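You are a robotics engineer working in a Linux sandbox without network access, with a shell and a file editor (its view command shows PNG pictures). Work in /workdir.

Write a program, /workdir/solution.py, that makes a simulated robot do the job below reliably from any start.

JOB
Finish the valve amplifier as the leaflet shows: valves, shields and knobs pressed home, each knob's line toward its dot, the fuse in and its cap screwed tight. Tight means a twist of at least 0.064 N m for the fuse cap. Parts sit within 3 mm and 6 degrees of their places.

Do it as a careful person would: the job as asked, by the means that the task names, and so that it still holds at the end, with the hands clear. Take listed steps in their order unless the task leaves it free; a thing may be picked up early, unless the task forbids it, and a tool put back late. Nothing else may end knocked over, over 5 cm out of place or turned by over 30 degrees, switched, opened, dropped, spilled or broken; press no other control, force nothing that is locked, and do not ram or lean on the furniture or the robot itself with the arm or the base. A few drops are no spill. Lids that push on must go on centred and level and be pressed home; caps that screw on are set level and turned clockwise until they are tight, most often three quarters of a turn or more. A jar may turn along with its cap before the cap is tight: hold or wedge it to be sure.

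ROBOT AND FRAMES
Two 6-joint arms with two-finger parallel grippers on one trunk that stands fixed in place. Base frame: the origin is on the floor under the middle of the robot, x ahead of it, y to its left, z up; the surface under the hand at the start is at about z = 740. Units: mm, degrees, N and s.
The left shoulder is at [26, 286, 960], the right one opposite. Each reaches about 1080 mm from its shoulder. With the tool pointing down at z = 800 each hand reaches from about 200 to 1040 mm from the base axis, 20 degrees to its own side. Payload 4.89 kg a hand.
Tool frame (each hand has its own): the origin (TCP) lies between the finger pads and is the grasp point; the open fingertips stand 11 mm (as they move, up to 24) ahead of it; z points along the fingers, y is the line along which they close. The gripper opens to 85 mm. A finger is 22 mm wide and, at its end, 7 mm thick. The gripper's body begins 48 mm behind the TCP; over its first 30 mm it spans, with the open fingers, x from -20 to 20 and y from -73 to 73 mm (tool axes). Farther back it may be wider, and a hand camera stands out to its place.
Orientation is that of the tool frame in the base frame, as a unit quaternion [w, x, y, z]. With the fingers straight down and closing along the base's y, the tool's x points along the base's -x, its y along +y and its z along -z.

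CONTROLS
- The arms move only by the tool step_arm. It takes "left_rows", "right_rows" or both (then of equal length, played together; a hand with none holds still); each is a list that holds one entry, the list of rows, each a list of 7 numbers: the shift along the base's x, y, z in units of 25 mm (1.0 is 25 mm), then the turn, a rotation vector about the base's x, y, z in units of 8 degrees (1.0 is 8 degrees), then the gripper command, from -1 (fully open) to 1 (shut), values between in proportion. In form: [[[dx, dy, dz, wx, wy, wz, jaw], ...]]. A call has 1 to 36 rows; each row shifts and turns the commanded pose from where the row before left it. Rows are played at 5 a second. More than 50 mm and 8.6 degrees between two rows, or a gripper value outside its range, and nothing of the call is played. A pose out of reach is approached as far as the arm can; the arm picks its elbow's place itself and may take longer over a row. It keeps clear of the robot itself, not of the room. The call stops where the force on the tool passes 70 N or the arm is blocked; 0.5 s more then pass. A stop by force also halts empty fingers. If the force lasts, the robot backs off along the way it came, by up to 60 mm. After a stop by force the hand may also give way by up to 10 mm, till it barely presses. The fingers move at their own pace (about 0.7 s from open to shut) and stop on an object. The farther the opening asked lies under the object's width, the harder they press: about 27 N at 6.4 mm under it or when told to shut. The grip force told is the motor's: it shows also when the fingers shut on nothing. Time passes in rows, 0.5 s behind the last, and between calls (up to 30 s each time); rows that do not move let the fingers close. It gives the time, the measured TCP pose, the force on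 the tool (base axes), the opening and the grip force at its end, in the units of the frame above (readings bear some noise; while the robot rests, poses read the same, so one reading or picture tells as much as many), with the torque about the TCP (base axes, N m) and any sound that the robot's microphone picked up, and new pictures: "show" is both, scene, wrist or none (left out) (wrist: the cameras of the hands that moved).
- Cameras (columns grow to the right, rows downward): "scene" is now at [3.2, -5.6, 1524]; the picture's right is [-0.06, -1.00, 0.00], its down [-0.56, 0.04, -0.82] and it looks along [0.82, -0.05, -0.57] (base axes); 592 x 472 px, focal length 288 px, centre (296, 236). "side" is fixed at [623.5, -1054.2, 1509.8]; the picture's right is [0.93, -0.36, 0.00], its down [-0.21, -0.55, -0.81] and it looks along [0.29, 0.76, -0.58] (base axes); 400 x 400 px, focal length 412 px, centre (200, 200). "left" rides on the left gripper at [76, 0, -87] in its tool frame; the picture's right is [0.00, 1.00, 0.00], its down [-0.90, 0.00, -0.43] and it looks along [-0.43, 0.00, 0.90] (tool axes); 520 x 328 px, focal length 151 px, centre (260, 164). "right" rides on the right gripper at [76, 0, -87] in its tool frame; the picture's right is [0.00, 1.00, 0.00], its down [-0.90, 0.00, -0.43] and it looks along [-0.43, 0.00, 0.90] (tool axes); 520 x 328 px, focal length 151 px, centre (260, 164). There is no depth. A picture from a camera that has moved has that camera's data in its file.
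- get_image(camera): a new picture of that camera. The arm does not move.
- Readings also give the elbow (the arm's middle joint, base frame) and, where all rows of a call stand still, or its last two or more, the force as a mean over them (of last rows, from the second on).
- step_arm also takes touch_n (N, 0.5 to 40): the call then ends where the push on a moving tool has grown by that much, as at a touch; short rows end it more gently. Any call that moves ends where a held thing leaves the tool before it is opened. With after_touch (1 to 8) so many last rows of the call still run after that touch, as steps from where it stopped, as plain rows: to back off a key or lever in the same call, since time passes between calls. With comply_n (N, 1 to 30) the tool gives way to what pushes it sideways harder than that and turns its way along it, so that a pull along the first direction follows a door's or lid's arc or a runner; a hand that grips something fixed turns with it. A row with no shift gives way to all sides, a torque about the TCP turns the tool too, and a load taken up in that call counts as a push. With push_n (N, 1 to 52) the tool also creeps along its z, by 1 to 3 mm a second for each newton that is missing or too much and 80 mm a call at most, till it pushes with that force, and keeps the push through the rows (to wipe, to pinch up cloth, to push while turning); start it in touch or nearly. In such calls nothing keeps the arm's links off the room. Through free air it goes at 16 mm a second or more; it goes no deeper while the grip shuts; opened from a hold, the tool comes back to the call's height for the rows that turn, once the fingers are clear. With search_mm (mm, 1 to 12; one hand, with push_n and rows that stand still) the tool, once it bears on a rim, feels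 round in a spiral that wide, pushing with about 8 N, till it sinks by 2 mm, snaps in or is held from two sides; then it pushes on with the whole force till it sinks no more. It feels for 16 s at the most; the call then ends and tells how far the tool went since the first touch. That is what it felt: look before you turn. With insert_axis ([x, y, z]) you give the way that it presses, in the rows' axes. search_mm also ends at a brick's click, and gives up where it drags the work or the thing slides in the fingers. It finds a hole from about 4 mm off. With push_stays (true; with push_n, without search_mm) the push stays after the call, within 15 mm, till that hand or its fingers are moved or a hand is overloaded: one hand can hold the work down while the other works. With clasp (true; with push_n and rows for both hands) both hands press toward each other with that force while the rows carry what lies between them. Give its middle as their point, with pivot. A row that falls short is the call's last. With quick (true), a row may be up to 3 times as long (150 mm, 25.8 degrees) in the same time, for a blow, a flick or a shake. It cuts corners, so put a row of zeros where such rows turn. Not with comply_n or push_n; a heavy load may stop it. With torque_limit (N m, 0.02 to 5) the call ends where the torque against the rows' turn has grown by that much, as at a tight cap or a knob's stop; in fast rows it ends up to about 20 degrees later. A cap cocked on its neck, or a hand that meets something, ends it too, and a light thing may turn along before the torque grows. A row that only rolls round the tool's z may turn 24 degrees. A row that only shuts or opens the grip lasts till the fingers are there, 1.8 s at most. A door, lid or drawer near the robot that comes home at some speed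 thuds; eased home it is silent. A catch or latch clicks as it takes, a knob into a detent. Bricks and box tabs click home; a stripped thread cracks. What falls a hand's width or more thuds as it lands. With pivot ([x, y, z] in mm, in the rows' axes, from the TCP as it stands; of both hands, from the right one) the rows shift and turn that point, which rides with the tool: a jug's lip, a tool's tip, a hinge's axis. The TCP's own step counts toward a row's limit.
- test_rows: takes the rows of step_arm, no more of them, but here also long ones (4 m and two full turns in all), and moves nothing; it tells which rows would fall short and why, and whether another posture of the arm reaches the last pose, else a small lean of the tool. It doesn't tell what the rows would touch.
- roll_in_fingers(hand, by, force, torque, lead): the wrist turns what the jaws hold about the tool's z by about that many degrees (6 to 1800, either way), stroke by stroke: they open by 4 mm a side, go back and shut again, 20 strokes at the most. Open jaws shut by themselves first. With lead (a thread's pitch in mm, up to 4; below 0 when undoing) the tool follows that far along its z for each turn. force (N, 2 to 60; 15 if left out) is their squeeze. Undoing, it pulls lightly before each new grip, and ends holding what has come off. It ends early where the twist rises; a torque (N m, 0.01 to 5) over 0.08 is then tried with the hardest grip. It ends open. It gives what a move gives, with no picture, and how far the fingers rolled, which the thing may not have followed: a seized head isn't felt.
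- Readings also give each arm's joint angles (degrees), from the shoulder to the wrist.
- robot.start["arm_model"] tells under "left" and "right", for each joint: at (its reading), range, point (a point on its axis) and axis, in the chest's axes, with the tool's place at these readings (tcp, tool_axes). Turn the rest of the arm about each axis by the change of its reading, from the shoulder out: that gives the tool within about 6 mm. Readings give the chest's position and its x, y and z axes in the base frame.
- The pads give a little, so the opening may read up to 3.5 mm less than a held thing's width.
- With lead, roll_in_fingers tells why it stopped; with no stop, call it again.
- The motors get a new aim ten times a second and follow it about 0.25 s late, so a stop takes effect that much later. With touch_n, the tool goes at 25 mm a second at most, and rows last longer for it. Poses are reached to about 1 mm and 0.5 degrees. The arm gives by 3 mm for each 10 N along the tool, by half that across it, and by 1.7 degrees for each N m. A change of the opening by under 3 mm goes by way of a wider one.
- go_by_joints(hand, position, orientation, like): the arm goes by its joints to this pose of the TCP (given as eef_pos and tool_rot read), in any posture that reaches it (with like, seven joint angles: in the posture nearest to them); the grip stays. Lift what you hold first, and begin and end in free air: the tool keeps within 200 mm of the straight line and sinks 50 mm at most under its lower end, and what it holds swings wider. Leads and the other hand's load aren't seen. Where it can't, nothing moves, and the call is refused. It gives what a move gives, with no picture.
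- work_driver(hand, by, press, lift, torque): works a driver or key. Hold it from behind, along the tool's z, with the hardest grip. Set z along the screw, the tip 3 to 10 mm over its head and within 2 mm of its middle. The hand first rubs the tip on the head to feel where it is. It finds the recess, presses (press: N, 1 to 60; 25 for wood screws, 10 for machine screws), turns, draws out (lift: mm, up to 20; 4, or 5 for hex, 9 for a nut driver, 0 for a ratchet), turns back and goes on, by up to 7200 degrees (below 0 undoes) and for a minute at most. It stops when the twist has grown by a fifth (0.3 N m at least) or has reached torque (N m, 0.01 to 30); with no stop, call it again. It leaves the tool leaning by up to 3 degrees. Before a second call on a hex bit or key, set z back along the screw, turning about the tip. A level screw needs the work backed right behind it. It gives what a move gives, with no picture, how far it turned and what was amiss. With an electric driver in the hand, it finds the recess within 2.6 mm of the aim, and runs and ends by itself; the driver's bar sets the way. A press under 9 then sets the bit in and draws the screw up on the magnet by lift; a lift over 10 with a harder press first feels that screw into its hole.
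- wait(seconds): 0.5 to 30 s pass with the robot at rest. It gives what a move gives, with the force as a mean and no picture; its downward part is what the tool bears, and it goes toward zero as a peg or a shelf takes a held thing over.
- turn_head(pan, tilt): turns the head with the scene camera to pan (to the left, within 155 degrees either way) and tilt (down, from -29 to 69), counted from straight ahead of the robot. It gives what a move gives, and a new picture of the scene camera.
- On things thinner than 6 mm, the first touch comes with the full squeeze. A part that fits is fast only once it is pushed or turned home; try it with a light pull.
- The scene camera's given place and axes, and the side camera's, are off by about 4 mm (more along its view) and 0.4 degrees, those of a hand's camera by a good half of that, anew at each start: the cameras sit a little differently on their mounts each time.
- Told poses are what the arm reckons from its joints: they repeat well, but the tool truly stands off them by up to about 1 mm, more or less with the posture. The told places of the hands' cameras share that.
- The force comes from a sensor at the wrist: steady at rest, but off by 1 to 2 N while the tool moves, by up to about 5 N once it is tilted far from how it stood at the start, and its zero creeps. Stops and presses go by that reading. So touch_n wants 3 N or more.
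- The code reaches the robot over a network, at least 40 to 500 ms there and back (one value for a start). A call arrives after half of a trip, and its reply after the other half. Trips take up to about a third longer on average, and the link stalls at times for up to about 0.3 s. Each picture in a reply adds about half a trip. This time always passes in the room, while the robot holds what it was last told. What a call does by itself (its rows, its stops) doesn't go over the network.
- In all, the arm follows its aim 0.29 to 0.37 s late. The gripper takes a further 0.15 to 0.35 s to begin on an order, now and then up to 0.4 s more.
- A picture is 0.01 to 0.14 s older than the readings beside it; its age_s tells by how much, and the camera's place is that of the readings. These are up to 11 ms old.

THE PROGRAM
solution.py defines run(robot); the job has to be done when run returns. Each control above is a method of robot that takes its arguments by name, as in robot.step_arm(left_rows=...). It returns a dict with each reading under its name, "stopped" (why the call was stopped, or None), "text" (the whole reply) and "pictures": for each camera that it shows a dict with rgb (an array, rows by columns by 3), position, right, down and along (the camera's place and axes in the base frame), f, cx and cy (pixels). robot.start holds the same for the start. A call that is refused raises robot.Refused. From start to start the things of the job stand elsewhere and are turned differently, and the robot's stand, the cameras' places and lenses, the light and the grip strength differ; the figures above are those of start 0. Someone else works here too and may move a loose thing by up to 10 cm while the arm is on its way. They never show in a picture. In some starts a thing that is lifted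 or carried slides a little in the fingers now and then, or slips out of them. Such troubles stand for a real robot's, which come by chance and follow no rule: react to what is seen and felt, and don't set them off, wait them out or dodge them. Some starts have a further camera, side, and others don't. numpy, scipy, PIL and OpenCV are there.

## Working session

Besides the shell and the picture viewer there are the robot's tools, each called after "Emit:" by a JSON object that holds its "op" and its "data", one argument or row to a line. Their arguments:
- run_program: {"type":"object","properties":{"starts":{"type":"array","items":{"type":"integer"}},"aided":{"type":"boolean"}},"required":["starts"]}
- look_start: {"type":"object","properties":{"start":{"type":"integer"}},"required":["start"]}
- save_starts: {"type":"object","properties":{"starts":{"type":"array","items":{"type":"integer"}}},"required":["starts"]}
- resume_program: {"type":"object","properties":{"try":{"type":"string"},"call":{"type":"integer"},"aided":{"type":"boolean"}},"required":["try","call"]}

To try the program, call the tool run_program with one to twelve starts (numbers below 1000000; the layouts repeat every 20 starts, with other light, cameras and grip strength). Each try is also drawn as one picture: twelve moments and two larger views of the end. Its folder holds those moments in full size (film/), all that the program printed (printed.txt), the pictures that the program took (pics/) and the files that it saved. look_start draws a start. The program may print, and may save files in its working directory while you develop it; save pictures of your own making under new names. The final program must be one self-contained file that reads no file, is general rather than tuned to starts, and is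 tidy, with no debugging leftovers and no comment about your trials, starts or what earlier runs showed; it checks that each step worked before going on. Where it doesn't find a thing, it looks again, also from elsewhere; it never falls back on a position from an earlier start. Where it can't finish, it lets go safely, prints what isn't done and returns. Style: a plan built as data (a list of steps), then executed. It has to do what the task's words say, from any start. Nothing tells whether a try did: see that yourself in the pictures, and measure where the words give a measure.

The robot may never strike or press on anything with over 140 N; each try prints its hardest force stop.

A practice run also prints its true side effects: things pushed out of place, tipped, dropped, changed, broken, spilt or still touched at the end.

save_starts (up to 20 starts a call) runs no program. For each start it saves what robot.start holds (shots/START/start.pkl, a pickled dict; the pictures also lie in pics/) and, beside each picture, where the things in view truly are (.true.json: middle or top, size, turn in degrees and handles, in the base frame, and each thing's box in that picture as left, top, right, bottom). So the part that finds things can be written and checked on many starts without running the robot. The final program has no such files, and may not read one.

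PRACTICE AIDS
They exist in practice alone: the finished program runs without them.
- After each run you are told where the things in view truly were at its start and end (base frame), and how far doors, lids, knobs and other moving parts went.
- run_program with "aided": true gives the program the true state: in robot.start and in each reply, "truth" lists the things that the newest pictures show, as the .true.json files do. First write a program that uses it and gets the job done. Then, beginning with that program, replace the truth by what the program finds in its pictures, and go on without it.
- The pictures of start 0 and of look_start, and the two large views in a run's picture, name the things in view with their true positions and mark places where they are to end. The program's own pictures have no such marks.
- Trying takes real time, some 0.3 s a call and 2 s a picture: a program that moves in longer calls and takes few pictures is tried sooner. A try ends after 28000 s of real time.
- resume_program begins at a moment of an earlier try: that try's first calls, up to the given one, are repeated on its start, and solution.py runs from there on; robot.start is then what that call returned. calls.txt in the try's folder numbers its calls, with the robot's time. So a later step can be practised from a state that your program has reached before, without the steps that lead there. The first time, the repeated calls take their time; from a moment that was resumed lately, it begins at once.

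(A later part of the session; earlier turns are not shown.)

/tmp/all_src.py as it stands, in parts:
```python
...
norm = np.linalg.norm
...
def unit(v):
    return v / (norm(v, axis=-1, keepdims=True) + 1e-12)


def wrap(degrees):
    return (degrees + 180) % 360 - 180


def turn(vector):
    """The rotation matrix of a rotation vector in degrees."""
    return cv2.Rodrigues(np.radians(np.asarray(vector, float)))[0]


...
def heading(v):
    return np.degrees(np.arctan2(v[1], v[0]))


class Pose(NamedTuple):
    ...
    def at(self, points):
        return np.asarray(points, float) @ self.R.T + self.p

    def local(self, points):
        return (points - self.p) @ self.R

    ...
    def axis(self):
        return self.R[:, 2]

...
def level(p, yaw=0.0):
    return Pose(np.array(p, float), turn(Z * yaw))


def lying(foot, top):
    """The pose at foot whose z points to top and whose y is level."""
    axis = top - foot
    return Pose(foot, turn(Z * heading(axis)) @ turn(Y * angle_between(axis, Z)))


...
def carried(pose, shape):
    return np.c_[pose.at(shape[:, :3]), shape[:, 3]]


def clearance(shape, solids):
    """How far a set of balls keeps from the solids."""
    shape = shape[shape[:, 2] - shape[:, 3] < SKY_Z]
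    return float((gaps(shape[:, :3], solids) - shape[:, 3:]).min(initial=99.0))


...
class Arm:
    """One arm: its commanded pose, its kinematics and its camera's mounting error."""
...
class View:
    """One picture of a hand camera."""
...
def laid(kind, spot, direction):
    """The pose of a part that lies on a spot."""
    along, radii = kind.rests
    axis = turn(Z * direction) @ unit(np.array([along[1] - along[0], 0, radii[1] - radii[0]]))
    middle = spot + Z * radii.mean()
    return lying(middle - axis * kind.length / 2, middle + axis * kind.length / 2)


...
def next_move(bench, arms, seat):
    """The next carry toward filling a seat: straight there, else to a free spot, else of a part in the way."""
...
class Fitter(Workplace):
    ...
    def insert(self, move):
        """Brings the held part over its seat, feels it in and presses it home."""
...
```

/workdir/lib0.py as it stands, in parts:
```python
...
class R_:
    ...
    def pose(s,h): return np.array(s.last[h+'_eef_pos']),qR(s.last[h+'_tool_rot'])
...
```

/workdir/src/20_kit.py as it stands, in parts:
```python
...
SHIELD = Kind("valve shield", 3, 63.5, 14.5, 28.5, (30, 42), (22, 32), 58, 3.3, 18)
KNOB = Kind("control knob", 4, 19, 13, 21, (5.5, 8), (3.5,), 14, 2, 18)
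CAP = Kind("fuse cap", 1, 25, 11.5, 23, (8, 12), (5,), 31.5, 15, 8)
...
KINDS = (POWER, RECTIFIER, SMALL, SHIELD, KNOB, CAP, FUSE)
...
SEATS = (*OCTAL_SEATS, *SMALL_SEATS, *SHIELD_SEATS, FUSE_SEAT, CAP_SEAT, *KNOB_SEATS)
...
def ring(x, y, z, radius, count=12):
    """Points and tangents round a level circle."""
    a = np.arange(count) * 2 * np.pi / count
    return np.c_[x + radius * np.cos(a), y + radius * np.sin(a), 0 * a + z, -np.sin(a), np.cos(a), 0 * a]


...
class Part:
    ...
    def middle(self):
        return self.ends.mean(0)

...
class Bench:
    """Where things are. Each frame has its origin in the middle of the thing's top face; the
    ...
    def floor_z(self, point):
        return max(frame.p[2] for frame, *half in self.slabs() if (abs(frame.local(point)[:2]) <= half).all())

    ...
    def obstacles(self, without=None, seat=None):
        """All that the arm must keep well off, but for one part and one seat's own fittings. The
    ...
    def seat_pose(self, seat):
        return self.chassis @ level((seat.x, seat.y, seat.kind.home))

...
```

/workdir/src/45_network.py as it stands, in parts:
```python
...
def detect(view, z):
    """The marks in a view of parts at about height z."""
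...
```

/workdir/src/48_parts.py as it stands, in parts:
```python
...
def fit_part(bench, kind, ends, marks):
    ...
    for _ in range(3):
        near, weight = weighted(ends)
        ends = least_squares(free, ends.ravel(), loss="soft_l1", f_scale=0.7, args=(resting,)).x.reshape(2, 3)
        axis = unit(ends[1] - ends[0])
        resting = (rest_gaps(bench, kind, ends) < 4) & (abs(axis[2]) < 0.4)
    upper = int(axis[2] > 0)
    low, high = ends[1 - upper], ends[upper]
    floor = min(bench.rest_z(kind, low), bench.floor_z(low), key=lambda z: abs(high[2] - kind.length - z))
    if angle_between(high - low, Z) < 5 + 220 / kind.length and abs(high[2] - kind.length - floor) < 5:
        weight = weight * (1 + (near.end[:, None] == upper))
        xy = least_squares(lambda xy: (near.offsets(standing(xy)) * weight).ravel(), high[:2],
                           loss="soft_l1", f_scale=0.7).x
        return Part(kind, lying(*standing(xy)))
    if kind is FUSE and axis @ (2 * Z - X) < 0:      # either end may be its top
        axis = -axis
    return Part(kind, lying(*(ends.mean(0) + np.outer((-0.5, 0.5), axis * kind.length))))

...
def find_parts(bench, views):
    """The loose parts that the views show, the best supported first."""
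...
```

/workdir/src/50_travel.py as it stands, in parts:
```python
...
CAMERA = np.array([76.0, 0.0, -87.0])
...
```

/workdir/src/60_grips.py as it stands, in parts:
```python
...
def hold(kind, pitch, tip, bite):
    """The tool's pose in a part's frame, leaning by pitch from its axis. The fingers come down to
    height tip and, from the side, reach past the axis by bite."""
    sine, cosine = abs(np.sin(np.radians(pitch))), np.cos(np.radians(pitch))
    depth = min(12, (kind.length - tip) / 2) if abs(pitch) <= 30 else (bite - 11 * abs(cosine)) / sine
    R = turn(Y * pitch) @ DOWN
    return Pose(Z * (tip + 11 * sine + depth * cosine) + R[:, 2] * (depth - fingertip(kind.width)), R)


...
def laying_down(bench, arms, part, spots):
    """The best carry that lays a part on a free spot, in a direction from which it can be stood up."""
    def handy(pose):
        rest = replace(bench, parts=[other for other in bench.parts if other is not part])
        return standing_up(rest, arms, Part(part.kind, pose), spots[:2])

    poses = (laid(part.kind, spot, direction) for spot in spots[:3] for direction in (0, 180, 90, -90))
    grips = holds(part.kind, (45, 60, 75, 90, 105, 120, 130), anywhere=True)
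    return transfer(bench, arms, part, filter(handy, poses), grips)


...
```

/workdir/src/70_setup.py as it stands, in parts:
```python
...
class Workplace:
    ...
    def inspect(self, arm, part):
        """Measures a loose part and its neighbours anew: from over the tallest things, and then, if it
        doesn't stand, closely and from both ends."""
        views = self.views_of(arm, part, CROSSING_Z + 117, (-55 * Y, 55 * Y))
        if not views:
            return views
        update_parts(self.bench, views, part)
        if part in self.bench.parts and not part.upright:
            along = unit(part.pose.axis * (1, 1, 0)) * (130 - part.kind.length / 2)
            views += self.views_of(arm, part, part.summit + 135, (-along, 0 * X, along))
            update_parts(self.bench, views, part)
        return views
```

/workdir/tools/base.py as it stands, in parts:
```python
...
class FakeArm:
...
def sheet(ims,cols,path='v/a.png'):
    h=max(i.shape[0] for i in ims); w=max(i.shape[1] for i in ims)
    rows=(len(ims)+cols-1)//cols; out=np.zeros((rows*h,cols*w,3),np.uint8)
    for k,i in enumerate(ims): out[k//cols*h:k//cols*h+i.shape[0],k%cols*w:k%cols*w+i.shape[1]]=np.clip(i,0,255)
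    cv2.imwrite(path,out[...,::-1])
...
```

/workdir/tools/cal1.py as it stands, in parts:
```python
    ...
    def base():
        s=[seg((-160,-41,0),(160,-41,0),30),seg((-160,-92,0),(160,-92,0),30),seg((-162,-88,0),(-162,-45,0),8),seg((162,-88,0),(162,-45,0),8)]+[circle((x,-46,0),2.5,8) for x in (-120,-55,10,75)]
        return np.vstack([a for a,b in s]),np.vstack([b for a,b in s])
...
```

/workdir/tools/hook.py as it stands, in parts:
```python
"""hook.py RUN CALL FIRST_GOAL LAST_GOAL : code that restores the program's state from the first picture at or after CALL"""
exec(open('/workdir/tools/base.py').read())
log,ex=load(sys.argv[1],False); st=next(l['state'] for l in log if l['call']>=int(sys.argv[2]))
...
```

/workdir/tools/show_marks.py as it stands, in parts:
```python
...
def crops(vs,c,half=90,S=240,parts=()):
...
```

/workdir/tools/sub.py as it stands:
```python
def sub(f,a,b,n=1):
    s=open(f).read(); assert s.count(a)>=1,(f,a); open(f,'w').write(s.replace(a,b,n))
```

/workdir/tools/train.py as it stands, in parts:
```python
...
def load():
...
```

Emit:
{"op": "run_program", "data": {
  "starts": [201,203,204,206,209,211,213,215,216,217,218,219]
}}

```text
start 201: the program ran to its end; ended at 928 s after 335 calls; force stops 0; side effects: none; picture: runs/019_start201/film.png
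truly, at the start (base frame, mm): power valve middle [494.0, 398.0, 761.0], turned -87.0 degrees; power valve middle [514.0, 324.0, 790.0], turned -99.0 degrees; rectifier valve middle [577.0, 451.0, 789.0], turned 77.0 degrees; small valve middle [635.0, 375.0, 788.0], turned -90.0 degrees; small valve middle [700.0, 375.0, 788.0], turned -90.0 degrees; small valve middle [765.0, 375.0, 788.0], turned -90.0 degrees; valve shield middle [537.0, -55.0, 781.0], turned 177.0 degrees; valve shield middle [788.0, -160.0, 781.0], turned 19.0 degrees; valve shield middle [599.0, -131.0, 781.0], turned 53.0 degrees; fuse cap middle [584.0, -307.0, 761.0], turned 13.0 degrees; control knob middle [654.0, -270.0, 758.0], turned -74.0 degrees; control knob middle [540.0, -116.0, 758.0], turned 166.0 degrees; control knob middle [804.0, 100.0, 758.0], turned 88.0 degrees; control knob middle [791.0, -12.0, 758.0], turned 113.0 degrees; amplifier chassis middle [660.0, 80.0, 800.0], turned -90.0 degrees; valve rack middle [685.0, 345.0, 757.0], turned -90.0 degrees
truly, at the end (base frame, mm): power valve middle [718.0, 80.0, 844.0], turned 20.0 degrees; power valve middle [718.0, 142.0, 844.0], turned -175.0 degrees; rectifier valve middle [718.0, 18.0, 834.0], turned -13.0 degrees; valve shield middle [652.0, 195.0, 829.0], turned 168.0 degrees; valve shield middle [652.0, 135.0, 829.0], turned 49.0 degrees; valve shield middle [652.0, 75.0, 829.0], turned 38.0 degrees; fuse cap middle [652.0, -5.0, 817.0], turned 16.0 degrees; control knob middle [596.0, 200.0, 806.0], turned -90.0 degrees; control knob middle [596.0, 135.0, 806.0], turned -90.0 degrees; control knob middle [596.0, 70.0, 806.0], turned -93.0 degrees; control knob middle [596.0, 5.0, 806.0], turned -90.0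 degrees
The amplifier is finished.

start 203: the program ran to its end; ended at 1234 s after 447 calls; force stops 0; side effects: none; picture: runs/019_start203/film.png
truly, at the start (base frame, mm): power valve middle [975.0, 177.0, 755.0], turned -95.0 degrees; power valve middle [931.0, 211.0, 761.0], turned 110.0 degrees; rectifier valve middle [563.0, 97.0, 780.0], turned 55.0 degrees; small valve middle [685.0, 225.0, 788.0], turned -90.0 degrees; small valve middle [750.0, 225.0, 788.0], turned -90.0 degrees; small valve middle [815.0, 225.0, 788.0], turned -90.0 degrees; valve shield middle [613.0, -369.0, 781.0], turned 60.0 degrees; valve shield middle [722.0, -415.0, 781.0], turned 132.0 degrees; valve shield middle [866.0, -245.0, 781.0], turned -179.0 degrees; fuse cap middle [558.0, -107.0, 752.0], turned 19.0 degrees; control knob middle [840.0, -25.0, 758.0], turned -112.0 degrees; control knob middle [847.0, -160.0, 758.0], turned -167.0 degrees; control knob middle [547.0, -157.0, 752.0], turned -91.0 degrees; control knob middle [860.0, -346.0, 758.0], turned -62.0 degrees; valve rack middle [735.0, 195.0, 757.0], turned -90.0 degrees; amplifier chassis middle [710.0, -70.0, 800.0], turned -90.0 degrees
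truly, at the end (base frame, mm): power valve middle [768.0, -71.0, 844.0], turned -71.0 degrees; power valve middle [768.0, -8.0, 844.0], turned -63.0 degrees; rectifier valve middle [768.0, -132.0, 834.0], turned 100.0 degrees; small valve middle [702.0, 45.0, 823.0], turned -90.0 degrees; valve shield middle [702.0, 45.0, 829.0], turned 76.0 degrees; valve shield middle [702.0, -15.0, 829.0], turned -173.0 degrees; valve shield middle [702.0, -75.0, 829.0], turned -133.0 degrees; fuse cap middle [702.0, -155.0, 817.0], turned -24.0 degrees; control knob middle [646.0, 50.0, 806.0], turned -90.0 degrees; control knob middle [646.0, -80.0, 806.0], turned -89.0 degrees; control knob middle [646.0, -145.0, 806.0], turned -89.0 degrees; control knob middle [646.0, -15.0, 806.0], turned -89.0 degrees
Couldn't fit the right power valve: the power valve slipped out of the fingers.
The amplifier is finished.

start 204: the program ran to its end; ended at 1043 s after 378 calls; force stops 0; side effects: none; picture: runs/019_start204/film.png
truly, at the start (base frame, mm): power valve middle [770.0, 209.0, 798.0], turned 101.0 degrees; power valve middle [891.0, 44.0, 799.0], turned -9.0 degrees; rectifier valve middle [568.0, 268.0, 755.0], turned 84.0 degrees; small valve middle [735.0, 325.0, 788.0], turned -90.0 degrees; small valve middle [800.0, 325.0, 788.0], turned -90.0 degrees; small valve middle [865.0, 325.0, 788.0], turned -90.0 degrees; valve shield middle [916.0, 119.0, 781.0], turned 148.0 degrees; valve shield middle [945.0, -211.0, 781.0], turned -21.0 degrees; valve shield middle [571.0, -222.0, 754.0], turned -89.0 degrees; fuse cap middle [790.0, -349.0, 761.0], turned 10.0 degrees; control knob middle [699.0, -333.0, 758.0], turned -84.0 degrees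; control knob middle [916.0, -264.0, 758.0], turned 62.0 degrees; control knob middle [822.0, -234.0, 758.0], turned 87.0 degrees; control knob middle [658.0, -400.0, 755.0], turned -170.0 degrees; valve rack middle [785.0, 295.0, 757.0], turned -90.0 degrees; amplifier chassis middle [760.0, 30.0, 800.0], turned -90.0 degrees
truly, at the end (base frame, mm): power valve middle [818.0, 30.0, 844.0], turned 129.0 degrees; power valve middle [818.0, 92.0, 844.0], turned -54.0 degrees; rectifier valve middle [818.0, -32.0, 834.0], turned -146.0 degrees; small valve middle [752.0, 85.0, 823.0], turned -120.0 degrees; valve shield middle [752.0, 145.0, 829.0], turned 178.0 degrees; valve shield middle [752.0, 85.0, 829.0], turned 25.0 degrees; valve shield middle [752.0, 25.0, 829.0], turned 0.0 degrees; fuse cap middle [752.0, -55.0, 817.0], turned 13.0 degrees; control knob middle [696.0, 150.0, 806.0], turned -92.0 degrees; control knob middle [696.0, 20.0, 806.0], turned -89.0 degrees; control knob middle [696.0, 85.0, 806.0], turned -90.0 degrees; control knob middle [696.0, -45.0, 806.0], turned -93.0 degrees
The amplifier is finished.

start 206: the program ran to its end; ended at 982 s after 361 calls; force stops 0; side effects: none; picture: runs/019_start206/film.png
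truly, at the start (base frame, mm): power valve middle [645.0, -267.0, 799.0], turned 57.0 degrees; power valve middle [589.0, -218.0, 799.0], turned -73.0 degrees; rectifier valve middle [798.0, -236.0, 789.0], turned 168.0 degrees; small valve middle [765.0, -175.0, 788.0], turned 90.0 degrees; small valve middle [700.0, -175.0, 788.0], turned 90.0 degrees; small valve middle [635.0, -175.0, 788.0], turned 90.0 degrees; valve shield middle [717.0, 603.0, 772.0], turned 161.0 degrees; valve shield middle [822.0, 514.0, 781.0], turned -172.0 degrees; valve shield middle [592.0, 281.0, 781.0], turned 42.0 degrees; fuse cap middle [796.0, 351.0, 761.0], turned 140.0 degrees; control knob middle [576.0, 511.0, 758.0], turned -113.0 degrees; control knob middle [605.0, 150.0, 758.0], turned -102.0 degrees; control knob middle [668.0, 492.0, 758.0], turned -176.0 degrees; control knob middle [546.0, 425.0, 758.0], turned 167.0 degrees; amplifier leaflet middle [434.0, 137.0, 873.0], turned 90.0 degrees; amplifier chassis middle [740.0, 120.0, 800.0], turned 90.0 degrees
truly, at the end (base frame, mm): power valve middle [682.0, 120.0, 844.0], turned 117.0 degrees; power valve middle [682.0, 58.0, 844.0], turned -4.0 degrees; rectifier valve middle [682.0, 182.0, 834.0], turned -117.0 degrees; small valve middle [748.0, 5.0, 823.0], turned 76.0 degrees; small valve middle [748.0, 125.0, 823.0], turned 120.0 degrees; small valve middle [748.0, 65.0, 823.0], turned 106.0 degrees; valve shield middle [748.0, 65.0, 829.0], turned 86.0 degrees; valve shield middle [748.0, 5.0, 829.0], turned 166.0 degrees; valve shield middle [748.0, 125.0, 829.0], turned 88.0 degrees; fuse cap middle [748.0, 205.0, 817.0], turned 126.0 degrees; control knob middle [804.0, 65.0, 806.0], turned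 89.0 degrees; control knob middle [804.0, 130.0, 806.0], turned 90.0 degrees; control knob middle [804.0, 0.0, 806.0], turned 90.0 degrees; control knob middle [804.0, 195.0, 806.0], turned 89.0 degrees
Couldn't fit the fuse: the fuse slipped out of the fingers.
The amplifier is finished.

start 209: the program ran to its end; ended at 922 s after 317 calls; force stops 0; side effects: none; picture: runs/019_start209/film.png
truly, at the start (base frame, mm): power valve middle [608.0, 169.0, 790.0], turned -33.0 degrees; power valve middle [690.0, 418.0, 799.0], turned -169.0 degrees; rectifier valve middle [924.0, 280.0, 789.0], turned 30.0 degrees; small valve middle [735.0, 375.0, 788.0], turned -90.0 degrees; small valve middle [800.0, 375.0, 788.0], turned -90.0 degrees; small valve middle [865.0, 375.0, 788.0], turned -90.0 degrees; valve shield middle [843.0, -228.0, 781.0], turned -115.0 degrees; valve shield middle [755.0, -357.0, 754.0], turned 2.0 degrees; valve shield middle [862.0, -393.0, 772.0], turned 142.0 degrees; fuse cap middle [637.0, -211.0, 761.0], turned -2.0 degrees; control knob middle [773.0, -240.0, 758.0], turned -54.0 degrees; control knob middle [817.0, -127.0, 758.0], turned -141.0 degrees; control knob middle [899.0, 134.0, 758.0], turned 59.0 degrees; control knob middle [812.0, -291.0, 758.0], turned 51.0 degrees; valve rack middle [785.0, 345.0, 757.0], turned -90.0 degrees; amplifier chassis middle [760.0, 80.0, 800.0], turned -90.0 degrees
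truly, at the end (base frame, mm): power valve middle [818.0, 142.0, 844.0], turned -93.0 degrees; power valve middle [818.0, 80.0, 844.0], turned 131.0 degrees; rectifier valve middle [818.0, 18.0, 834.0], turned -45.0 degrees; valve shield middle [752.0, 195.0, 829.0], turned -100.0 degrees; valve shield middle [752.0, 75.0, 829.0], turned -90.0 degrees; valve shield middle [752.0, 135.0, 829.0], turned -148.0 degrees; fuse cap middle [752.0, -5.0, 817.0], turned 1.0 degrees; control knob middle [696.0, 200.0, 806.0], turned -90.0 degrees; control knob middle [696.0, 70.0, 806.0], turned -90.0 degrees; control knob middle [696.0, 5.0, 806.0], turned -90.0 degrees; control knob middle [696.0, 135.0, 806.0], turned -90.0 degrees
The amplifier is finished.

start 211: the program ran to its end; ended at 1001 s after 337 calls; force stops 0; side effects: none; picture: runs/019_start211/film.png
truly, at the start (base frame, mm): power valve middle [741.0, 55.0, 799.0], turned -178.0 degrees; power valve middle [797.0, 284.0, 799.0], turned 83.0 degrees; rectifier valve middle [681.0, 327.0, 789.0], turned 103.0 degrees; small valve middle [585.0, 275.0, 788.0], turned -90.0 degrees; small valve middle [650.0, 275.0, 788.0], turned -90.0 degrees; small valve middle [715.0, 275.0, 788.0], turned -90.0 degrees; valve shield middle [618.0, -374.0, 781.0], turned 169.0 degrees; valve shield middle [734.0, -460.0, 754.0], turned -178.0 degrees; valve shield middle [492.0, -301.0, 781.0], turned -116.0 degrees; fuse cap middle [755.0, -119.0, 761.0], turned -158.0 degrees; control knob middle [552.0, -319.0, 758.0], turned 158.0 degrees; control knob middle [499.0, -232.0, 758.0], turned 9.0 degrees; control knob middle [383.0, -123.0, 749.0], turned 102.0 degrees; control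 knob middle [835.0, -286.0, 752.0], turned 52.0 degrees; valve rack middle [635.0, 245.0, 757.0], turned -90.0 degrees; amplifier chassis middle [610.0, -20.0, 800.0], turned -90.0 degrees
truly, at the end (base frame, mm): power valve middle [668.0, 42.0, 844.0], turned 123.0 degrees; power valve middle [668.0, -20.0, 844.0], turned 22.0 degrees; rectifier valve middle [668.0, -82.0, 834.0], turned 28.0 degrees; valve shield middle [602.0, 35.0, 829.0], turned -123.0 degrees; valve shield middle [602.0, -25.0, 829.0], turned -60.0 degrees; valve shield middle [602.0, 95.0, 829.0], turned -112.0 degrees; fuse cap middle [602.0, -105.0, 818.0], turned 178.0 degrees; control knob middle [546.0, 100.0, 806.0], turned -90.0 degrees; control knob middle [546.0, 35.0, 806.0], turned -90.0 degrees; control knob middle [546.0, -30.0, 806.0], turned -91.0 degrees; control knob middle [546.0, -95.0, 806.0], turned -90.0 degrees
The amplifier is finished.

start 213: the program ran to its end; ended at 957 s after 319 calls; force stops 0; side effects: none; picture: runs/019_start213/film.png
truly, at the start (base frame, mm): power valve middle [843.0, 7.0, 799.0], turned -79.0 degrees; power valve middle [676.0, 419.0, 799.0], turned -171.0 degrees; rectifier valve middle [857.0, 120.0, 789.0], turned -103.0 degrees; small valve middle [685.0, 325.0, 788.0], turned -90.0 degrees; small valve middle [750.0, 325.0, 788.0], turned -90.0 degrees; small valve middle [815.0, 325.0, 788.0], turned -90.0 degrees; valve shield middle [882.0, -201.0, 781.0], turned -117.0 degrees; valve shield middle [941.0, -295.0, 755.0], turned -90.0 degrees; valve shield middle [895.0, -264.0, 781.0], turned -36.0 degrees; fuse cap middle [817.0, -362.0, 761.0], turned -170.0 degrees; control knob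 middle [629.0, -330.0, 758.0], turned 176.0 degrees; control knob middle [518.0, -297.0, 749.0], turned 28.0 degrees; control knob middle [537.0, -95.0, 749.0], turned -74.0 degrees; control knob middle [635.0, -259.0, 758.0], turned 146.0 degrees; valve rack middle [735.0, 295.0, 757.0], turned -90.0 degrees; amplifier chassis middle [710.0, 30.0, 800.0], turned -90.0 degrees
truly, at the end (base frame, mm): power valve middle [769.0, 30.0, 844.0], turned -123.0 degrees; power valve middle [769.0, 92.0, 844.0], turned 98.0 degrees; rectifier valve middle [768.0, -32.0, 834.0], turned -149.0 degrees; small valve middle [702.0, 145.0, 823.0], turned -90.0 degrees; valve shield middle [702.0, 145.0, 829.0], turned -72.0 degrees; valve shield middle [702.0, 25.0, 829.0], turned 152.0 degrees; valve shield middle [702.0, 85.0, 829.0], turned 8.0 degrees; fuse cap middle [702.0, -55.0, 817.0], turned -166.0 degrees; control knob middle [646.0, 85.0, 806.0], turned -89.0 degrees; control knob middle [646.0, -45.0, 806.0], turned -89.0 degrees; control knob middle [646.0, 150.0, 806.0], turned -88.0 degrees; control knob middle [646.0, 20.0, 806.0], turned -91.0 degrees
The amplifier is finished.

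start 215: the program ran to its end; ended at 1236 s after 480 calls; force stops 0; side effects: none; picture: runs/019_start215/film.png
truly, at the start (base frame, mm): power valve middle [712.0, 442.0, 799.0], turned 118.0 degrees; power valve middle [543.0, 321.0, 799.0], turned 84.0 degrees; rectifier valve middle [848.0, 340.0, 789.0], turned 120.0 degrees; small valve middle [635.0, 375.0, 788.0], turned -90.0 degrees; small valve middle [700.0, 375.0, 788.0], turned -90.0 degrees; small valve middle [765.0, 375.0, 788.0], turned -90.0 degrees; valve shield middle [729.0, -138.0, 781.0], turned -63.0 degrees; valve shield middle [716.0, -247.0, 781.0], turned 172.0 degrees; valve shield middle [480.0, -167.0, 755.0], turned -92.0 degrees; fuse cap middle [558.0, -275.0, 761.0], turned 153.0 degrees; control knob middle [773.0, -258.0, 758.0], turned 174.0 degrees; control knob middle [793.0, 43.0, 758.0], turned 134.0 degrees; control knob middle [487.0, -76.0, 749.0], turned 55.0 degrees; control knob middle [732.0, -358.0, 749.0], turned 2.0 degrees; valve rack middle [685.0, 345.0, 757.0], turned -90.0 degrees; amplifier chassis middle [660.0, 80.0, 800.0], turned -90.0 degrees
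truly, at the end (base frame, mm): power valve middle [718.0, 80.0, 844.0], turned 43.0 degrees; power valve middle [718.0, 142.0, 844.0], turned 9.0 degrees; rectifier valve middle [718.0, 18.0, 834.0], turned 49.0 degrees; small valve middle [652.0, 75.0, 823.0], turned -135.0 degrees; small valve middle [652.0, 195.0, 823.0], turned -90.0 degrees; valve shield middle [652.0, 135.0, 829.0], turned -106.0 degrees; valve shield middle [652.0, 195.0, 829.0], turned 166.0 degrees; valve shield middle [652.0, 75.0, 829.0], turned -107.0 degrees; fuse cap middle [652.0, -5.0, 817.0], turned 158.0 degrees; control knob middle [596.0, 200.0, 806.0], turned -92.0 degrees; control knob middle [596.0, 70.0, 806.0], turned -90.0 degrees; control knob middle [596.0, 135.0, 806.0], turned -91.0 degrees; control knob middle [710.0, -380.0, 749.0], turned 13.0 degrees
Couldn't fit the shield V1: the valve shield slipped out of the fingers.
Couldn't fit the bass knob: the control knob slipped out of the fingers.
Couldn't fit the level knob: no control knob can be gripped.
Couldn't fit the level knob: no control knob can be gripped.
Couldn't fit the level knob: no control knob can be gripped.
Couldn't fit the level knob: no control knob can be gripped.
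Couldn't fit the level knob: no control knob can be gripped.
Not done: fit the level knob; turn the level knob to its dot; take the hands clear

start 216: the program ran to its end; ended at 1003 s after 355 calls; force stops 0; side effects: none; picture: runs/019_start216/film.png
truly, at the start (base frame, mm): power valve middle [505.0, 89.0, 755.0], turned 93.0 degrees; power valve middle [561.0, 199.0, 790.0], turned -92.0 degrees; rectifier valve middle [611.0, 331.0, 789.0], turned 116.0 degrees; small valve middle [685.0, 275.0, 788.0], turned -90.0 degrees; small valve middle [750.0, 275.0, 788.0], turned -90.0 degrees; small valve middle [815.0, 275.0, 788.0], turned -90.0 degrees; valve shield middle [608.0, -293.0, 781.0], turned 158.0 degrees; valve shield middle [759.0, -223.0, 781.0], turned 33.0 degrees; valve shield middle [690.0, -223.0, 781.0], turned 28.0 degrees; fuse cap middle [757.0, -377.0, 761.0], turned -90.0 degrees; control knob middle [547.0, -149.0, 752.0], turned -120.0 degrees; control knob middle [902.0, -379.0, 758.0], turned 132.0 degrees; control knob middle [840.0, -207.0, 758.0], turned -67.0 degrees; control knob middle [712.0, -446.0, 752.0], turned 176.0 degrees; valve rack middle [735.0, 245.0, 757.0], turned -90.0 degrees; amplifier chassis middle [710.0, -20.0, 800.0], turned -90.0 degrees
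truly, at the end (base frame, mm): amplifier fuse middle [702.0, -105.0, 809.0], turned -104.0 degrees; power valve middle [768.0, -21.0, 844.0], turned 63.0 degrees; power valve middle [768.0, 42.0, 844.0], turned -152.0 degrees; rectifier valve middle [768.0, -82.0, 834.0], turned 42.0 degrees; small valve middle [702.0, -25.0, 823.0], turned -119.0 degrees; valve shield middle [702.0, 95.0, 829.0], turned 159.0 degrees; valve shield middle [702.0, 35.0, 829.0], turned -10.0 degrees; valve shield middle [702.0, -25.0, 829.0], turned -2.0 degrees; fuse cap middle [702.0, -105.0, 817.0], turned -86.0 degrees; control knob middle [646.0, -30.0, 806.0], turned -88.0 degrees; control knob middle [646.0, 35.0, 806.0], turned -91.0 degrees; control knob middle [646.0, 100.0, 806.0], turned -90.0 degrees; control knob middle [646.0, -95.0, 806.0], turned -91.0 degrees
The amplifier is finished.

start 217: the program ran to its end; ended at 971 s after 322 calls; force stops 0; side effects: none; picture: runs/019_start217/film.png
truly, at the start (base frame, mm): power valve middle [852.0, 172.0, 799.0], turned -79.0 degrees; power valve middle [848.0, 40.0, 799.0], turned 75.0 degrees; rectifier valve middle [882.0, 407.0, 789.0], turned 142.0 degrees; small valve middle [685.0, 375.0, 788.0], turned -90.0 degrees; small valve middle [750.0, 375.0, 788.0], turned -90.0 degrees; small valve middle [815.0, 375.0, 788.0], turned -90.0 degrees; valve shield middle [862.0, -133.0, 781.0], turned 167.0 degrees; valve shield middle [677.0, -357.0, 755.0], turned -159.0 degrees; valve shield middle [654.0, -278.0, 781.0], turned -36.0 degrees; fuse cap middle [749.0, -390.0, 752.0], turned 14.0 degrees; control knob middle [624.0, -195.0, 758.0], turned -108.0 degrees; control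 knob middle [844.0, -216.0, 758.0], turned 140.0 degrees; control knob middle [862.0, -360.0, 749.0], turned -71.0 degrees; control knob middle [582.0, 62.0, 758.0], turned 72.0 degrees; valve rack middle [735.0, 345.0, 757.0], turned -90.0 degrees; amplifier chassis middle [710.0, 80.0, 800.0], turned -90.0 degrees
truly, at the end (base frame, mm): power valve middle [769.0, 142.0, 844.0], turned -139.0 degrees; power valve middle [769.0, 80.0, 844.0], turned 31.0 degrees; rectifier valve middle [768.0, 17.0, 834.0], turned 52.0 degrees; valve shield middle [702.0, 135.0, 829.0], turned -163.0 degrees; valve shield middle [702.0, 75.0, 829.0], turned 28.0 degrees; valve shield middle [702.0, 195.0, 829.0], turned -42.0 degrees; fuse cap middle [702.0, -5.0, 817.0], turned 32.0 degrees; control knob middle [646.0, 200.0, 806.0], turned -90.0 degrees; control knob middle [646.0, 70.0, 806.0], turned -90.0 degrees; control knob middle [646.0, 135.0, 806.0], turned -91.0 degrees; control knob middle [646.0, 5.0, 806.0], turned -90.0 degrees
The amplifier is finished.

start 218: the program ran to its end; ended at 1128 s after 412 calls; force stops 0; side effects: none; picture: runs/019_start218/film.png
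truly, at the start (base frame, mm): power valve middle [748.0, 116.0, 764.0], turned -4.0 degrees; power valve middle [820.0, 341.0, 761.0], turned 140.0 degrees; rectifier valve middle [881.0, 223.0, 755.0], turned 89.0 degrees; small valve middle [585.0, 275.0, 788.0], turned -90.0 degrees; small valve middle [650.0, 275.0, 788.0], turned -90.0 degrees; small valve middle [715.0, 275.0, 788.0], turned -90.0 degrees; valve shield middle [476.0, -230.0, 781.0], turned 35.0 degrees; valve shield middle [654.0, -227.0, 781.0], turned -178.0 degrees; valve shield middle [748.0, -344.0, 781.0], turned 45.0 degrees; fuse cap middle [559.0, -326.0, 761.0], turned -148.0 degrees; control knob middle [541.0, -405.0, 758.0], turned -127.0 degrees; control knob middle [545.0, -249.0, 758.0], turned -130.0 degrees; control knob middle [788.0, -428.0, 755.0], turned -17.0 degrees; control knob middle [624.0, -461.0, 749.0], turned -57.0 degrees; valve rack middle [635.0, 245.0, 757.0], turned -90.0 degrees; amplifier chassis middle [610.0, -20.0, 800.0], turned -90.0 degrees
truly, at the end (base frame, mm): amplifier fuse middle [601.0, -105.0, 809.0], turned -103.0 degrees; power valve middle [668.0, -20.0, 844.0], turned 44.0 degrees; power valve middle [668.0, 42.0, 844.0], turned -35.0 degrees; rectifier valve middle [668.0, -82.0, 834.0], turned 71.0 degrees; small valve middle [602.0, -25.0, 823.0], turned -120.0 degrees; valve shield middle [602.0, 35.0, 829.0], turned 63.0 degrees; valve shield middle [602.0, -25.0, 829.0], turned 152.0 degrees; valve shield middle [602.0, 95.0, 829.0], turned 45.0 degrees; fuse cap middle [602.0, -105.0, 817.0], turned -146.0 degrees; control knob middle [546.0, 100.0, 806.0], turned -91.0 degrees; control knob middle [546.0, 35.0, 806.0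], turned -91.0 degrees; control knob middle [546.0, -95.0, 806.0], turned -90.0 degrees; control knob middle [546.0, -30.0, 806.0], turned -91.0 degrees
The amplifier is finished.

start 219: the program ran to its end; ended at 1136 s after 389 calls; force stops 0; side effects: none; picture: runs/019_start219/film.png
truly, at the start (base frame, mm): power valve middle [840.0, 217.0, 799.0], turned -177.0 degrees; power valve middle [639.0, 450.0, 764.0], turned 3.0 degrees; rectifier valve middle [877.0, 281.0, 789.0], turned -105.0 degrees; small valve middle [685.0, 374.0, 788.0], turned -90.0 degrees; small valve middle [750.0, 374.0, 788.0], turned -89.0 degrees; small valve middle [815.0, 375.0, 788.0], turned -89.0 degrees; valve shield middle [616.0, -255.0, 781.0], turned -53.0 degrees; valve shield middle [954.0, -230.0, 754.0], turned 92.0 degrees; valve shield middle [778.0, -259.0, 781.0], turned -66.0 degrees; fuse cap middle [652.0, -146.0, 761.0], turned -107.0 degrees; control knob middle [524.0, 143.0, 749.0], turned -134.0 degrees; control knob middle [852.0, -122.0, 758.0], turned -97.0 degrees; control knob middle [934.0, -165.0, 752.0], turned -102.0 degrees; control knob middle [840.0, -356.0, 749.0], turned 87.0 degrees; valve rack middle [735.0, 344.0, 757.0], turned -89.0 degrees; amplifier chassis middle [710.0, 80.0, 800.0], turned -90.0 degrees
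truly, at the end (base frame, mm): power valve middle [768.0, 141.0, 844.0], turned 108.0 degrees; power valve middle [768.0, 80.0, 844.0], turned 176.0 degrees; rectifier valve middle [768.0, 18.0, 834.0], turned 180.0 degrees; small valve middle [702.0, 195.0, 823.0], turned -89.0 degrees; valve shield middle [702.0, 195.0, 829.0], turned -10.0 degrees; valve shield middle [702.0, 75.0, 829.0], turned 131.0 degrees; valve shield middle [702.0, 135.0, 829.0], turned -22.0 degrees; fuse cap middle [702.0, -5.0, 817.0], turned -134.0 degrees; control knob middle [646.0, 200.0, 806.0], turned -89.0 degrees; control knob middle [646.0, 135.0, 806.0], turned -92.0 degrees; control knob middle [646.0, 5.0, 806.0], turned -92.0 degrees; control knob middle [646.0, 70.0, 806.0], turned -91.0 degrees
The amplifier is finished.
```

```bash
cd /workdir; ls runs/019_start215 runs/019_start215/film; ls runs/019_start215/pics | tail -130 | grep png | tr '\n' ' ' | cut -c1-1500; cat runs/019_start215/pics/$(ls runs/019_start215/pics | grep json | tail -1)
```

```text
runs/019_start215:
calls.txt
film
film.png
pics
printed.txt
solution.py

runs/019_start215/film:
00_0s.png
01_41s.png
02_82s.png
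03_126s.png
04_180s.png
05_266s.png
06_417s.png
07_582s.png
08_800s.png
09_938s.png
10_1096s.png
11_1236s.png
470_left.png 470_right.png 471_left.png 471_right.png 472_left.png 472_right.png 473_left.png 473_right.png 474_left.png 474_right.png 475_left.png 475_right.png 476_left.png 476_right.png 477_right.png 478_right.png 479_right.png 480_right.png 481_right.png 494_left.png 494_right.png 495_left.png 495_right.png 496_left.png 496_right.png 497_left.png 497_right.png 498_left.png 498_right.png 499_left.png 499_right.png 501_left.png 501_right.png 502_left.png 502_right.png 503_left.png 503_right.png 504_right.png 505_right.png 506_right.png 507_right.png 508_right.png 521_left.png 521_right.png 522_left.png 522_right.png 523_left.png 523_right.png 524_left.png 524_right.png 525_left.png 525_right.png 526_left.png 526_right.png 527_left.png 527_right.png 528_left.png 528_right.png 529_left.png 529_right.png 530_right.png 532_right.png 533_right.png 534_right.png 535_right.png 
{"position": [711.0, -378.0, 893.7], "right": [-0.0009, 1.0, 0.0004], "down": [0.9026, 0.0006, 0.4305], "along": [0.4305, 0.0007, -0.9026], "f": 151.0, "cx": 260.0, "cy": 164.0, "age_s": 0.09}
```

View /workdir/runs/019_start215/film.png

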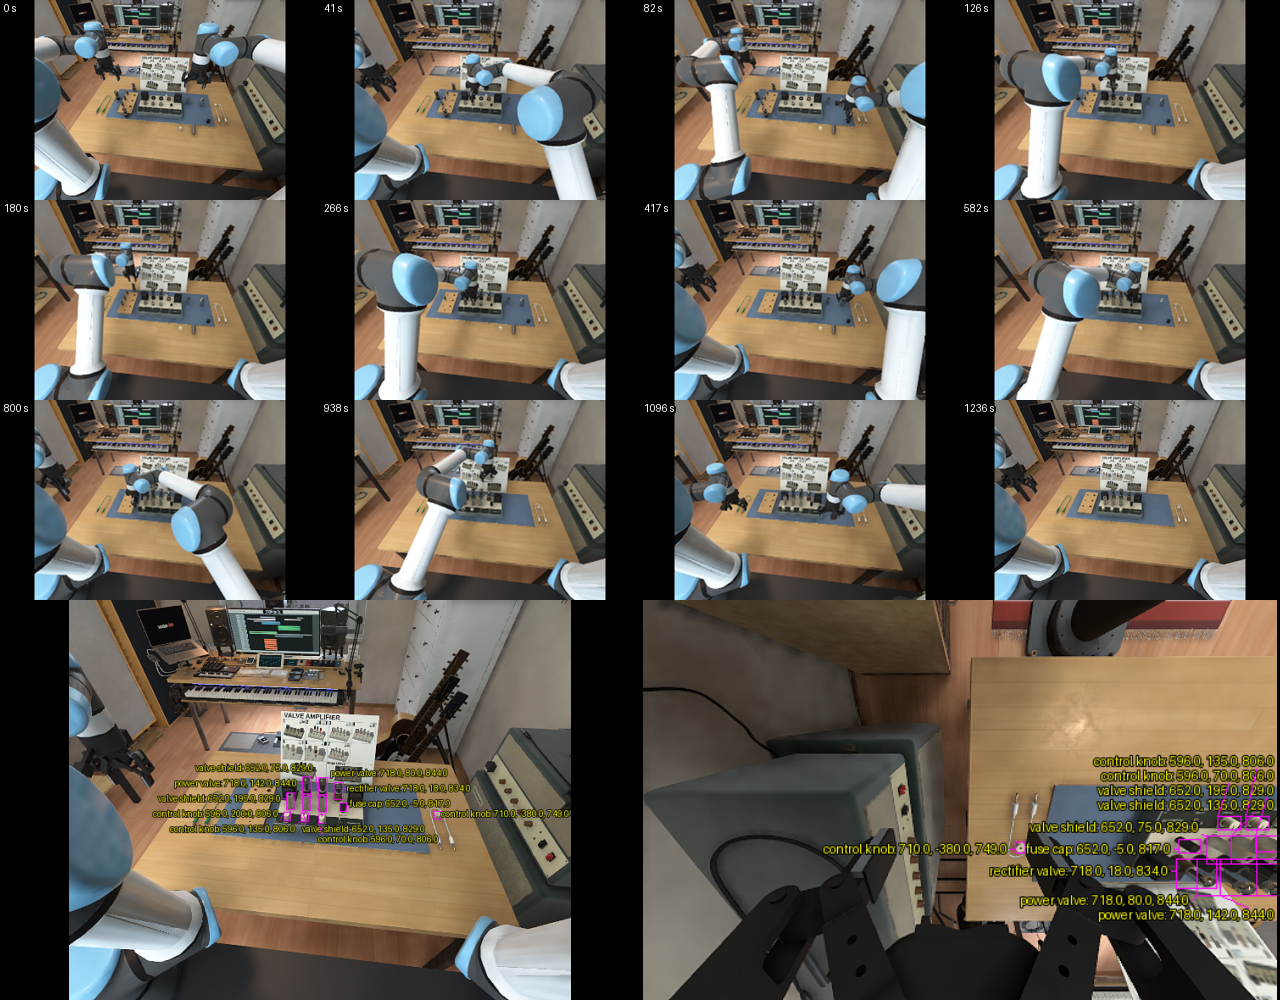

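```bash
cd /workdir && cat > tools/atpics.py <<'E'
"""atpics.py RUN FROM TO x y z : like at.py for runs without a log (camera mounts taken as true; bench given as chassis x y yaw)"""
_n=__name__; __name__='x'
exec(open('/workdir/tools/show_marks.py').read()); import json
run,a,b=sys.argv[1],int(sys.argv[2]),int(sys.argv[3]); c=np.array(sys.argv[4:7],float); cx,cy,yaw=map(float,sys.argv[7:10])
ch=level((cx,cy,794),yaw); mat=ch@level((0,30,-45)); bench=Bench(ch,mat,mat@level((0,181,-9)),ch@level((-265,25,-28)))
vs=[]
for f in sorted(glob.glob(run+'/pics/*.json')):
    n,cam=os.path.basename(f)[:-5].split('_')
    if a<=int(n)<=b and cam in('left','right'):
        p=json.load(open(f)); p['rgb']=cv2.imread(f[:-4]+'png')[...,::-1]; arm=FakeArm(cam)
        C=Pose(np.array(p['position']),np.array([p['right'],p['down'],p['along']]).T); Rt=C.R@np.array([[0,1,0],[-.9026,0,-.4305],[-.4305,0,.9026]])
        q=Rotation.from_matrix(Rt).as_quat(); arm.reply={cam+'_opening':85,cam+'_tool_rot':[q[3],*q[:3]],cam+'_eef_pos':C.p-Rt@CAMERA}
        vs.append(View(p,arm))
for v in vs: v.marks=detect(v,c[2])
parts=[p for p in find_parts(bench,vs) if norm(p.middle-c)<150]
for p in parts: print(p.kind.name,p.middle.round(1),round(p.tilt),round(heading(p.pose.axis)),round(p.trust,2))
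sheet(crops(vs,c,half=50,S=250,parts=parts)[:10],5)
E
python3 tools/atpics.py runs/019_start215 530 535 710 -380 749 660 80 -90
```

```text
control knob [ 709.7 -377.9  742.6] 177 81 0.48
```

View /workdir/v/a.png

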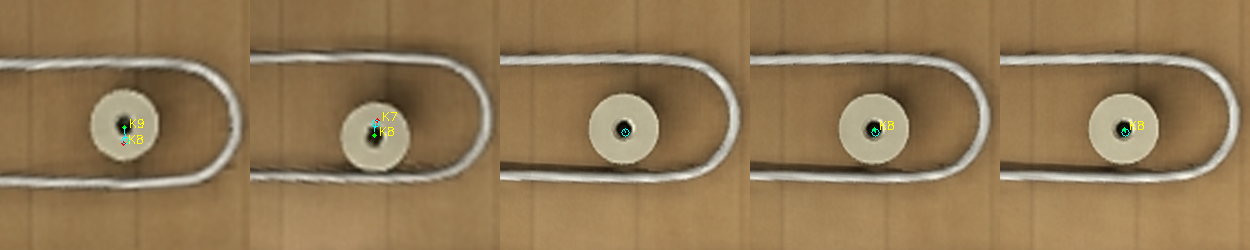

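```bash
cd /workdir && cat > tools/ev_drop.py <<'E'
"""ev_drop.py KIND(s) N SEED : can the planner get a dropped part, in random places and attitudes, to its seat?"""
exec(open('/workdir/tools/base.py').read()); import collections
class R: start=pickle.load(open('shots/0/start.pkl','rb'))
arms=[Arm(R,'left'),Arm(R,'right')]; rng=np.random.default_rng(int(sys.argv[3])); S=collections.defaultdict(list)
for kind in [KINDS['PRsSKCF'.index(c)] for c in sys.argv[1]]:
  for how in ['flip']*(kind in(SHIELD,KNOB,CAP))+['lie']:
    for n in range(int(sys.argv[2])):
        ch=level((rng.choice([610,660,710,760]),rng.choice([-70,-20,30,80]),794),-90); mat=ch@level((0,30,-45))
        b=Bench(ch,mat,mat@level((0,181,-9)),ch@level((-265,25,-28)))
        seat=rng.choice([i for i,s in enumerate(SEATS) if s.kind is kind]); b.parts=[Part(s.kind,b.seat_pose(s),s) for s in SEATS[:seat]]; seat=SEATS[seat]
        while 1:
            spot=mat.at((rng.uniform(-480,480),rng.uniform(-260,170),0)); spot[2]=b.floor_z(spot)
            part=Part(kind,lying(spot+Z*kind.length,spot) if how=='flip' else laid(kind,spot,rng.uniform(0,360)))
            pts=part.pose.at(np.outer(np.linspace(0,kind.length,6),Z))
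            if clearance(carried(part.pose,kind.shape),b.obstacles())>0 and len({b.floor_z(p+o) for p in pts for o in ring(0,0,0,kind.radius*.7,4)[:,:3]})==1: break
        b.parts.append(part); t=time.time(); res='loop'; at=ch.local(part.middle).round(); h=round(wrap(heading(part.pose.axis)-ch.yaw))
        try:
            for i in range(4):
                m=next_move(b,arms,seat)
                if m.seat: res='ok'; break
                part.pose=level(m.goal.p) if m.goal.axis[2]>.99 else lying(*Part(kind,m.goal).ends)
        except Trouble: res='stuck%d'%i
        where='plate' if spot[2]>790 else 'near' if (abs(at[:2])<(205,135)).all() else 'open'
        S[kind.name,how,where].append(res)
        if res!='ok' and os.environ.get('V'): print(kind.name,how,where,seat.name,ch.p[:2],at,h,res,round(time.time()-t))
for k in sorted(S): print(*k,dict(collections.Counter(S[k])))
E
export OPENBLAS_NUM_THREADS=1; (timeout 550 python3 tools/ev_drop.py K 40 0 > /tmp/a.txt &  timeout 550 python3 tools/ev_drop.py CS 25 0 > /tmp/b.txt; wait); cat /tmp/a.txt /tmp/b.txt
```

```text
control knob flip near {'stuck0': 5}
control knob flip open {'stuck0': 33}
control knob flip plate {'stuck0': 2}
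control knob lie near {'ok': 1}
control knob lie open {'ok': 32, 'stuck0': 2}
control knob lie plate {'stuck0': 4, 'ok': 1}
fuse cap flip near {'ok': 1, 'stuck0': 1}
fuse cap flip open {'ok': 21}
fuse cap flip plate {'ok': 2}
fuse cap lie open {'ok': 25}
valve shield flip open {'ok': 24}
valve shield flip plate {'ok': 1}
valve shield lie near {'ok': 1}
valve shield lie open {'ok': 24}
```

```bash
cd /workdir && python3 - <<'E'
import sys; sys.path.insert(0,'tools')
from sub import sub
sub('src/60_grips.py','''    height tip and, from the side, reach past the axis by bite."""
''','''    height tip and, from the side, reach past the axis by bite. Past 90 degrees the top counts as the foot."""
    if abs(pitch) > 90:
        return Pose(Z * kind.length, turn(Y * 180)) @ hold(kind, wrap(pitch + 180), tip, bite)
''')
sub('src/60_grips.py','(bite - 11 * abs(cosine)) / sine','(bite - 11 * cosine) / sine')
sub('src/60_grips.py','105, 120, 130)','105, 120, 135)')
sub('src/70_setup.py','along = unit(part.pose.axis * (1, 1, 0)) * (130','along = np.cross(part.pose.R[:, 1], Z) * (130')
sub('src/48_parts.py','and abs(high[2] - kind.length - floor) < 5:','and -9 < high[2] - kind.length - floor < 5:')
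E
export OPENBLAS_NUM_THREADS=1 V=1; (timeout 570 python3 tools/ev_drop.py K 70 0 > /tmp/a.txt &  timeout 570 python3 tools/ev_drop.py CSFsP 30 0 > /tmp/b.txt; wait); cat /tmp/a.txt /tmp/b.txt
```

```text
control knob flip near gain knob [610.  80.] [-192.  -48.  -36.] 90 stuck0 1
control knob flip near treble knob [710. -20.] [-48. 112. -36.] 90 stuck0 1
control knob flip open treble knob [660. -70.] [-412.  144.  -44.] 90 stuck0 0
control knob lie plate level knob [660. -20.] [-23. -46.  12.] -117 stuck0 1
control knob lie plate bass knob [710.  80.] [-58.  23.  12.] 136 stuck0 1
control knob lie plate treble knob [710. -70.] [34. 59. 12.] 4 stuck0 1
control knob lie plate bass knob [760. -20.] [-80. -64.  12.] -50 stuck0 1
control knob lie plate bass knob [760. -70.] [-76. -67.  12.] 133 stuck0 1
control knob lie near gain knob [610. -20.] [182. -77. -33.] 59 stuck0 1
control knob lie near gain knob [760.  30.] [-197.  -49.  -33.] 76 stuck0 1
control knob flip near {'stuck0': 2, 'ok': 4}
control knob flip open {'ok': 61, 'stuck0': 1}
control knob flip plate {'ok': 2}
control knob lie near {'ok': 4, 'stuck0': 2}
control knob lie open {'ok': 55}
control knob lie plate {'stuck0': 5, 'ok': 4}
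fuse cap flip near fuse cap [710.  30.] [-193.   59.  -32.] 90 stuck0 1
fuse cap lie near fuse cap [760.  30.] [ 52. 118. -34.] -68 stuck0 1
valve shield lie near shield V3 [760. -70.] [  6. 121. -31.] 168 stuck0 1
fuse lie open fuse [760. -70.] [-45. 136. -42.] -36 stuck0 1
fuse lie open fuse [710. -20.] [ 116. -147.  -51.] -22 stuck0 1
fuse lie open fuse [660. -70.] [  62. -148.  -51.] 6 stuck0 1
fuse lie near {'ok': 4}
fuse lie open {'ok': 22, 'stuck0': 3}
fuse lie plate {'ok': 1}
fuse cap flip near {'ok': 1, 'stuck0': 1}
fuse cap flip open {'ok': 26}
fuse cap flip plate {'ok': 2}
fuse cap lie near {'stuck0': 1, 'ok': 2}
fuse cap lie open {'ok': 26}
fuse cap lie plate {'ok': 1}
power valve lie open {'ok': 30}
small valve lie near {'ok': 2}
small valve lie open {'ok': 27}
small valve lie plate {'ok': 1}
valve shield flip near {'ok': 3}
valve shield flip open {'ok': 23}
valve shield flip plate {'ok': 4}
valve shield lie near {'stuck0': 1, 'ok': 1}
valve shield lie open {'ok': 28}
```

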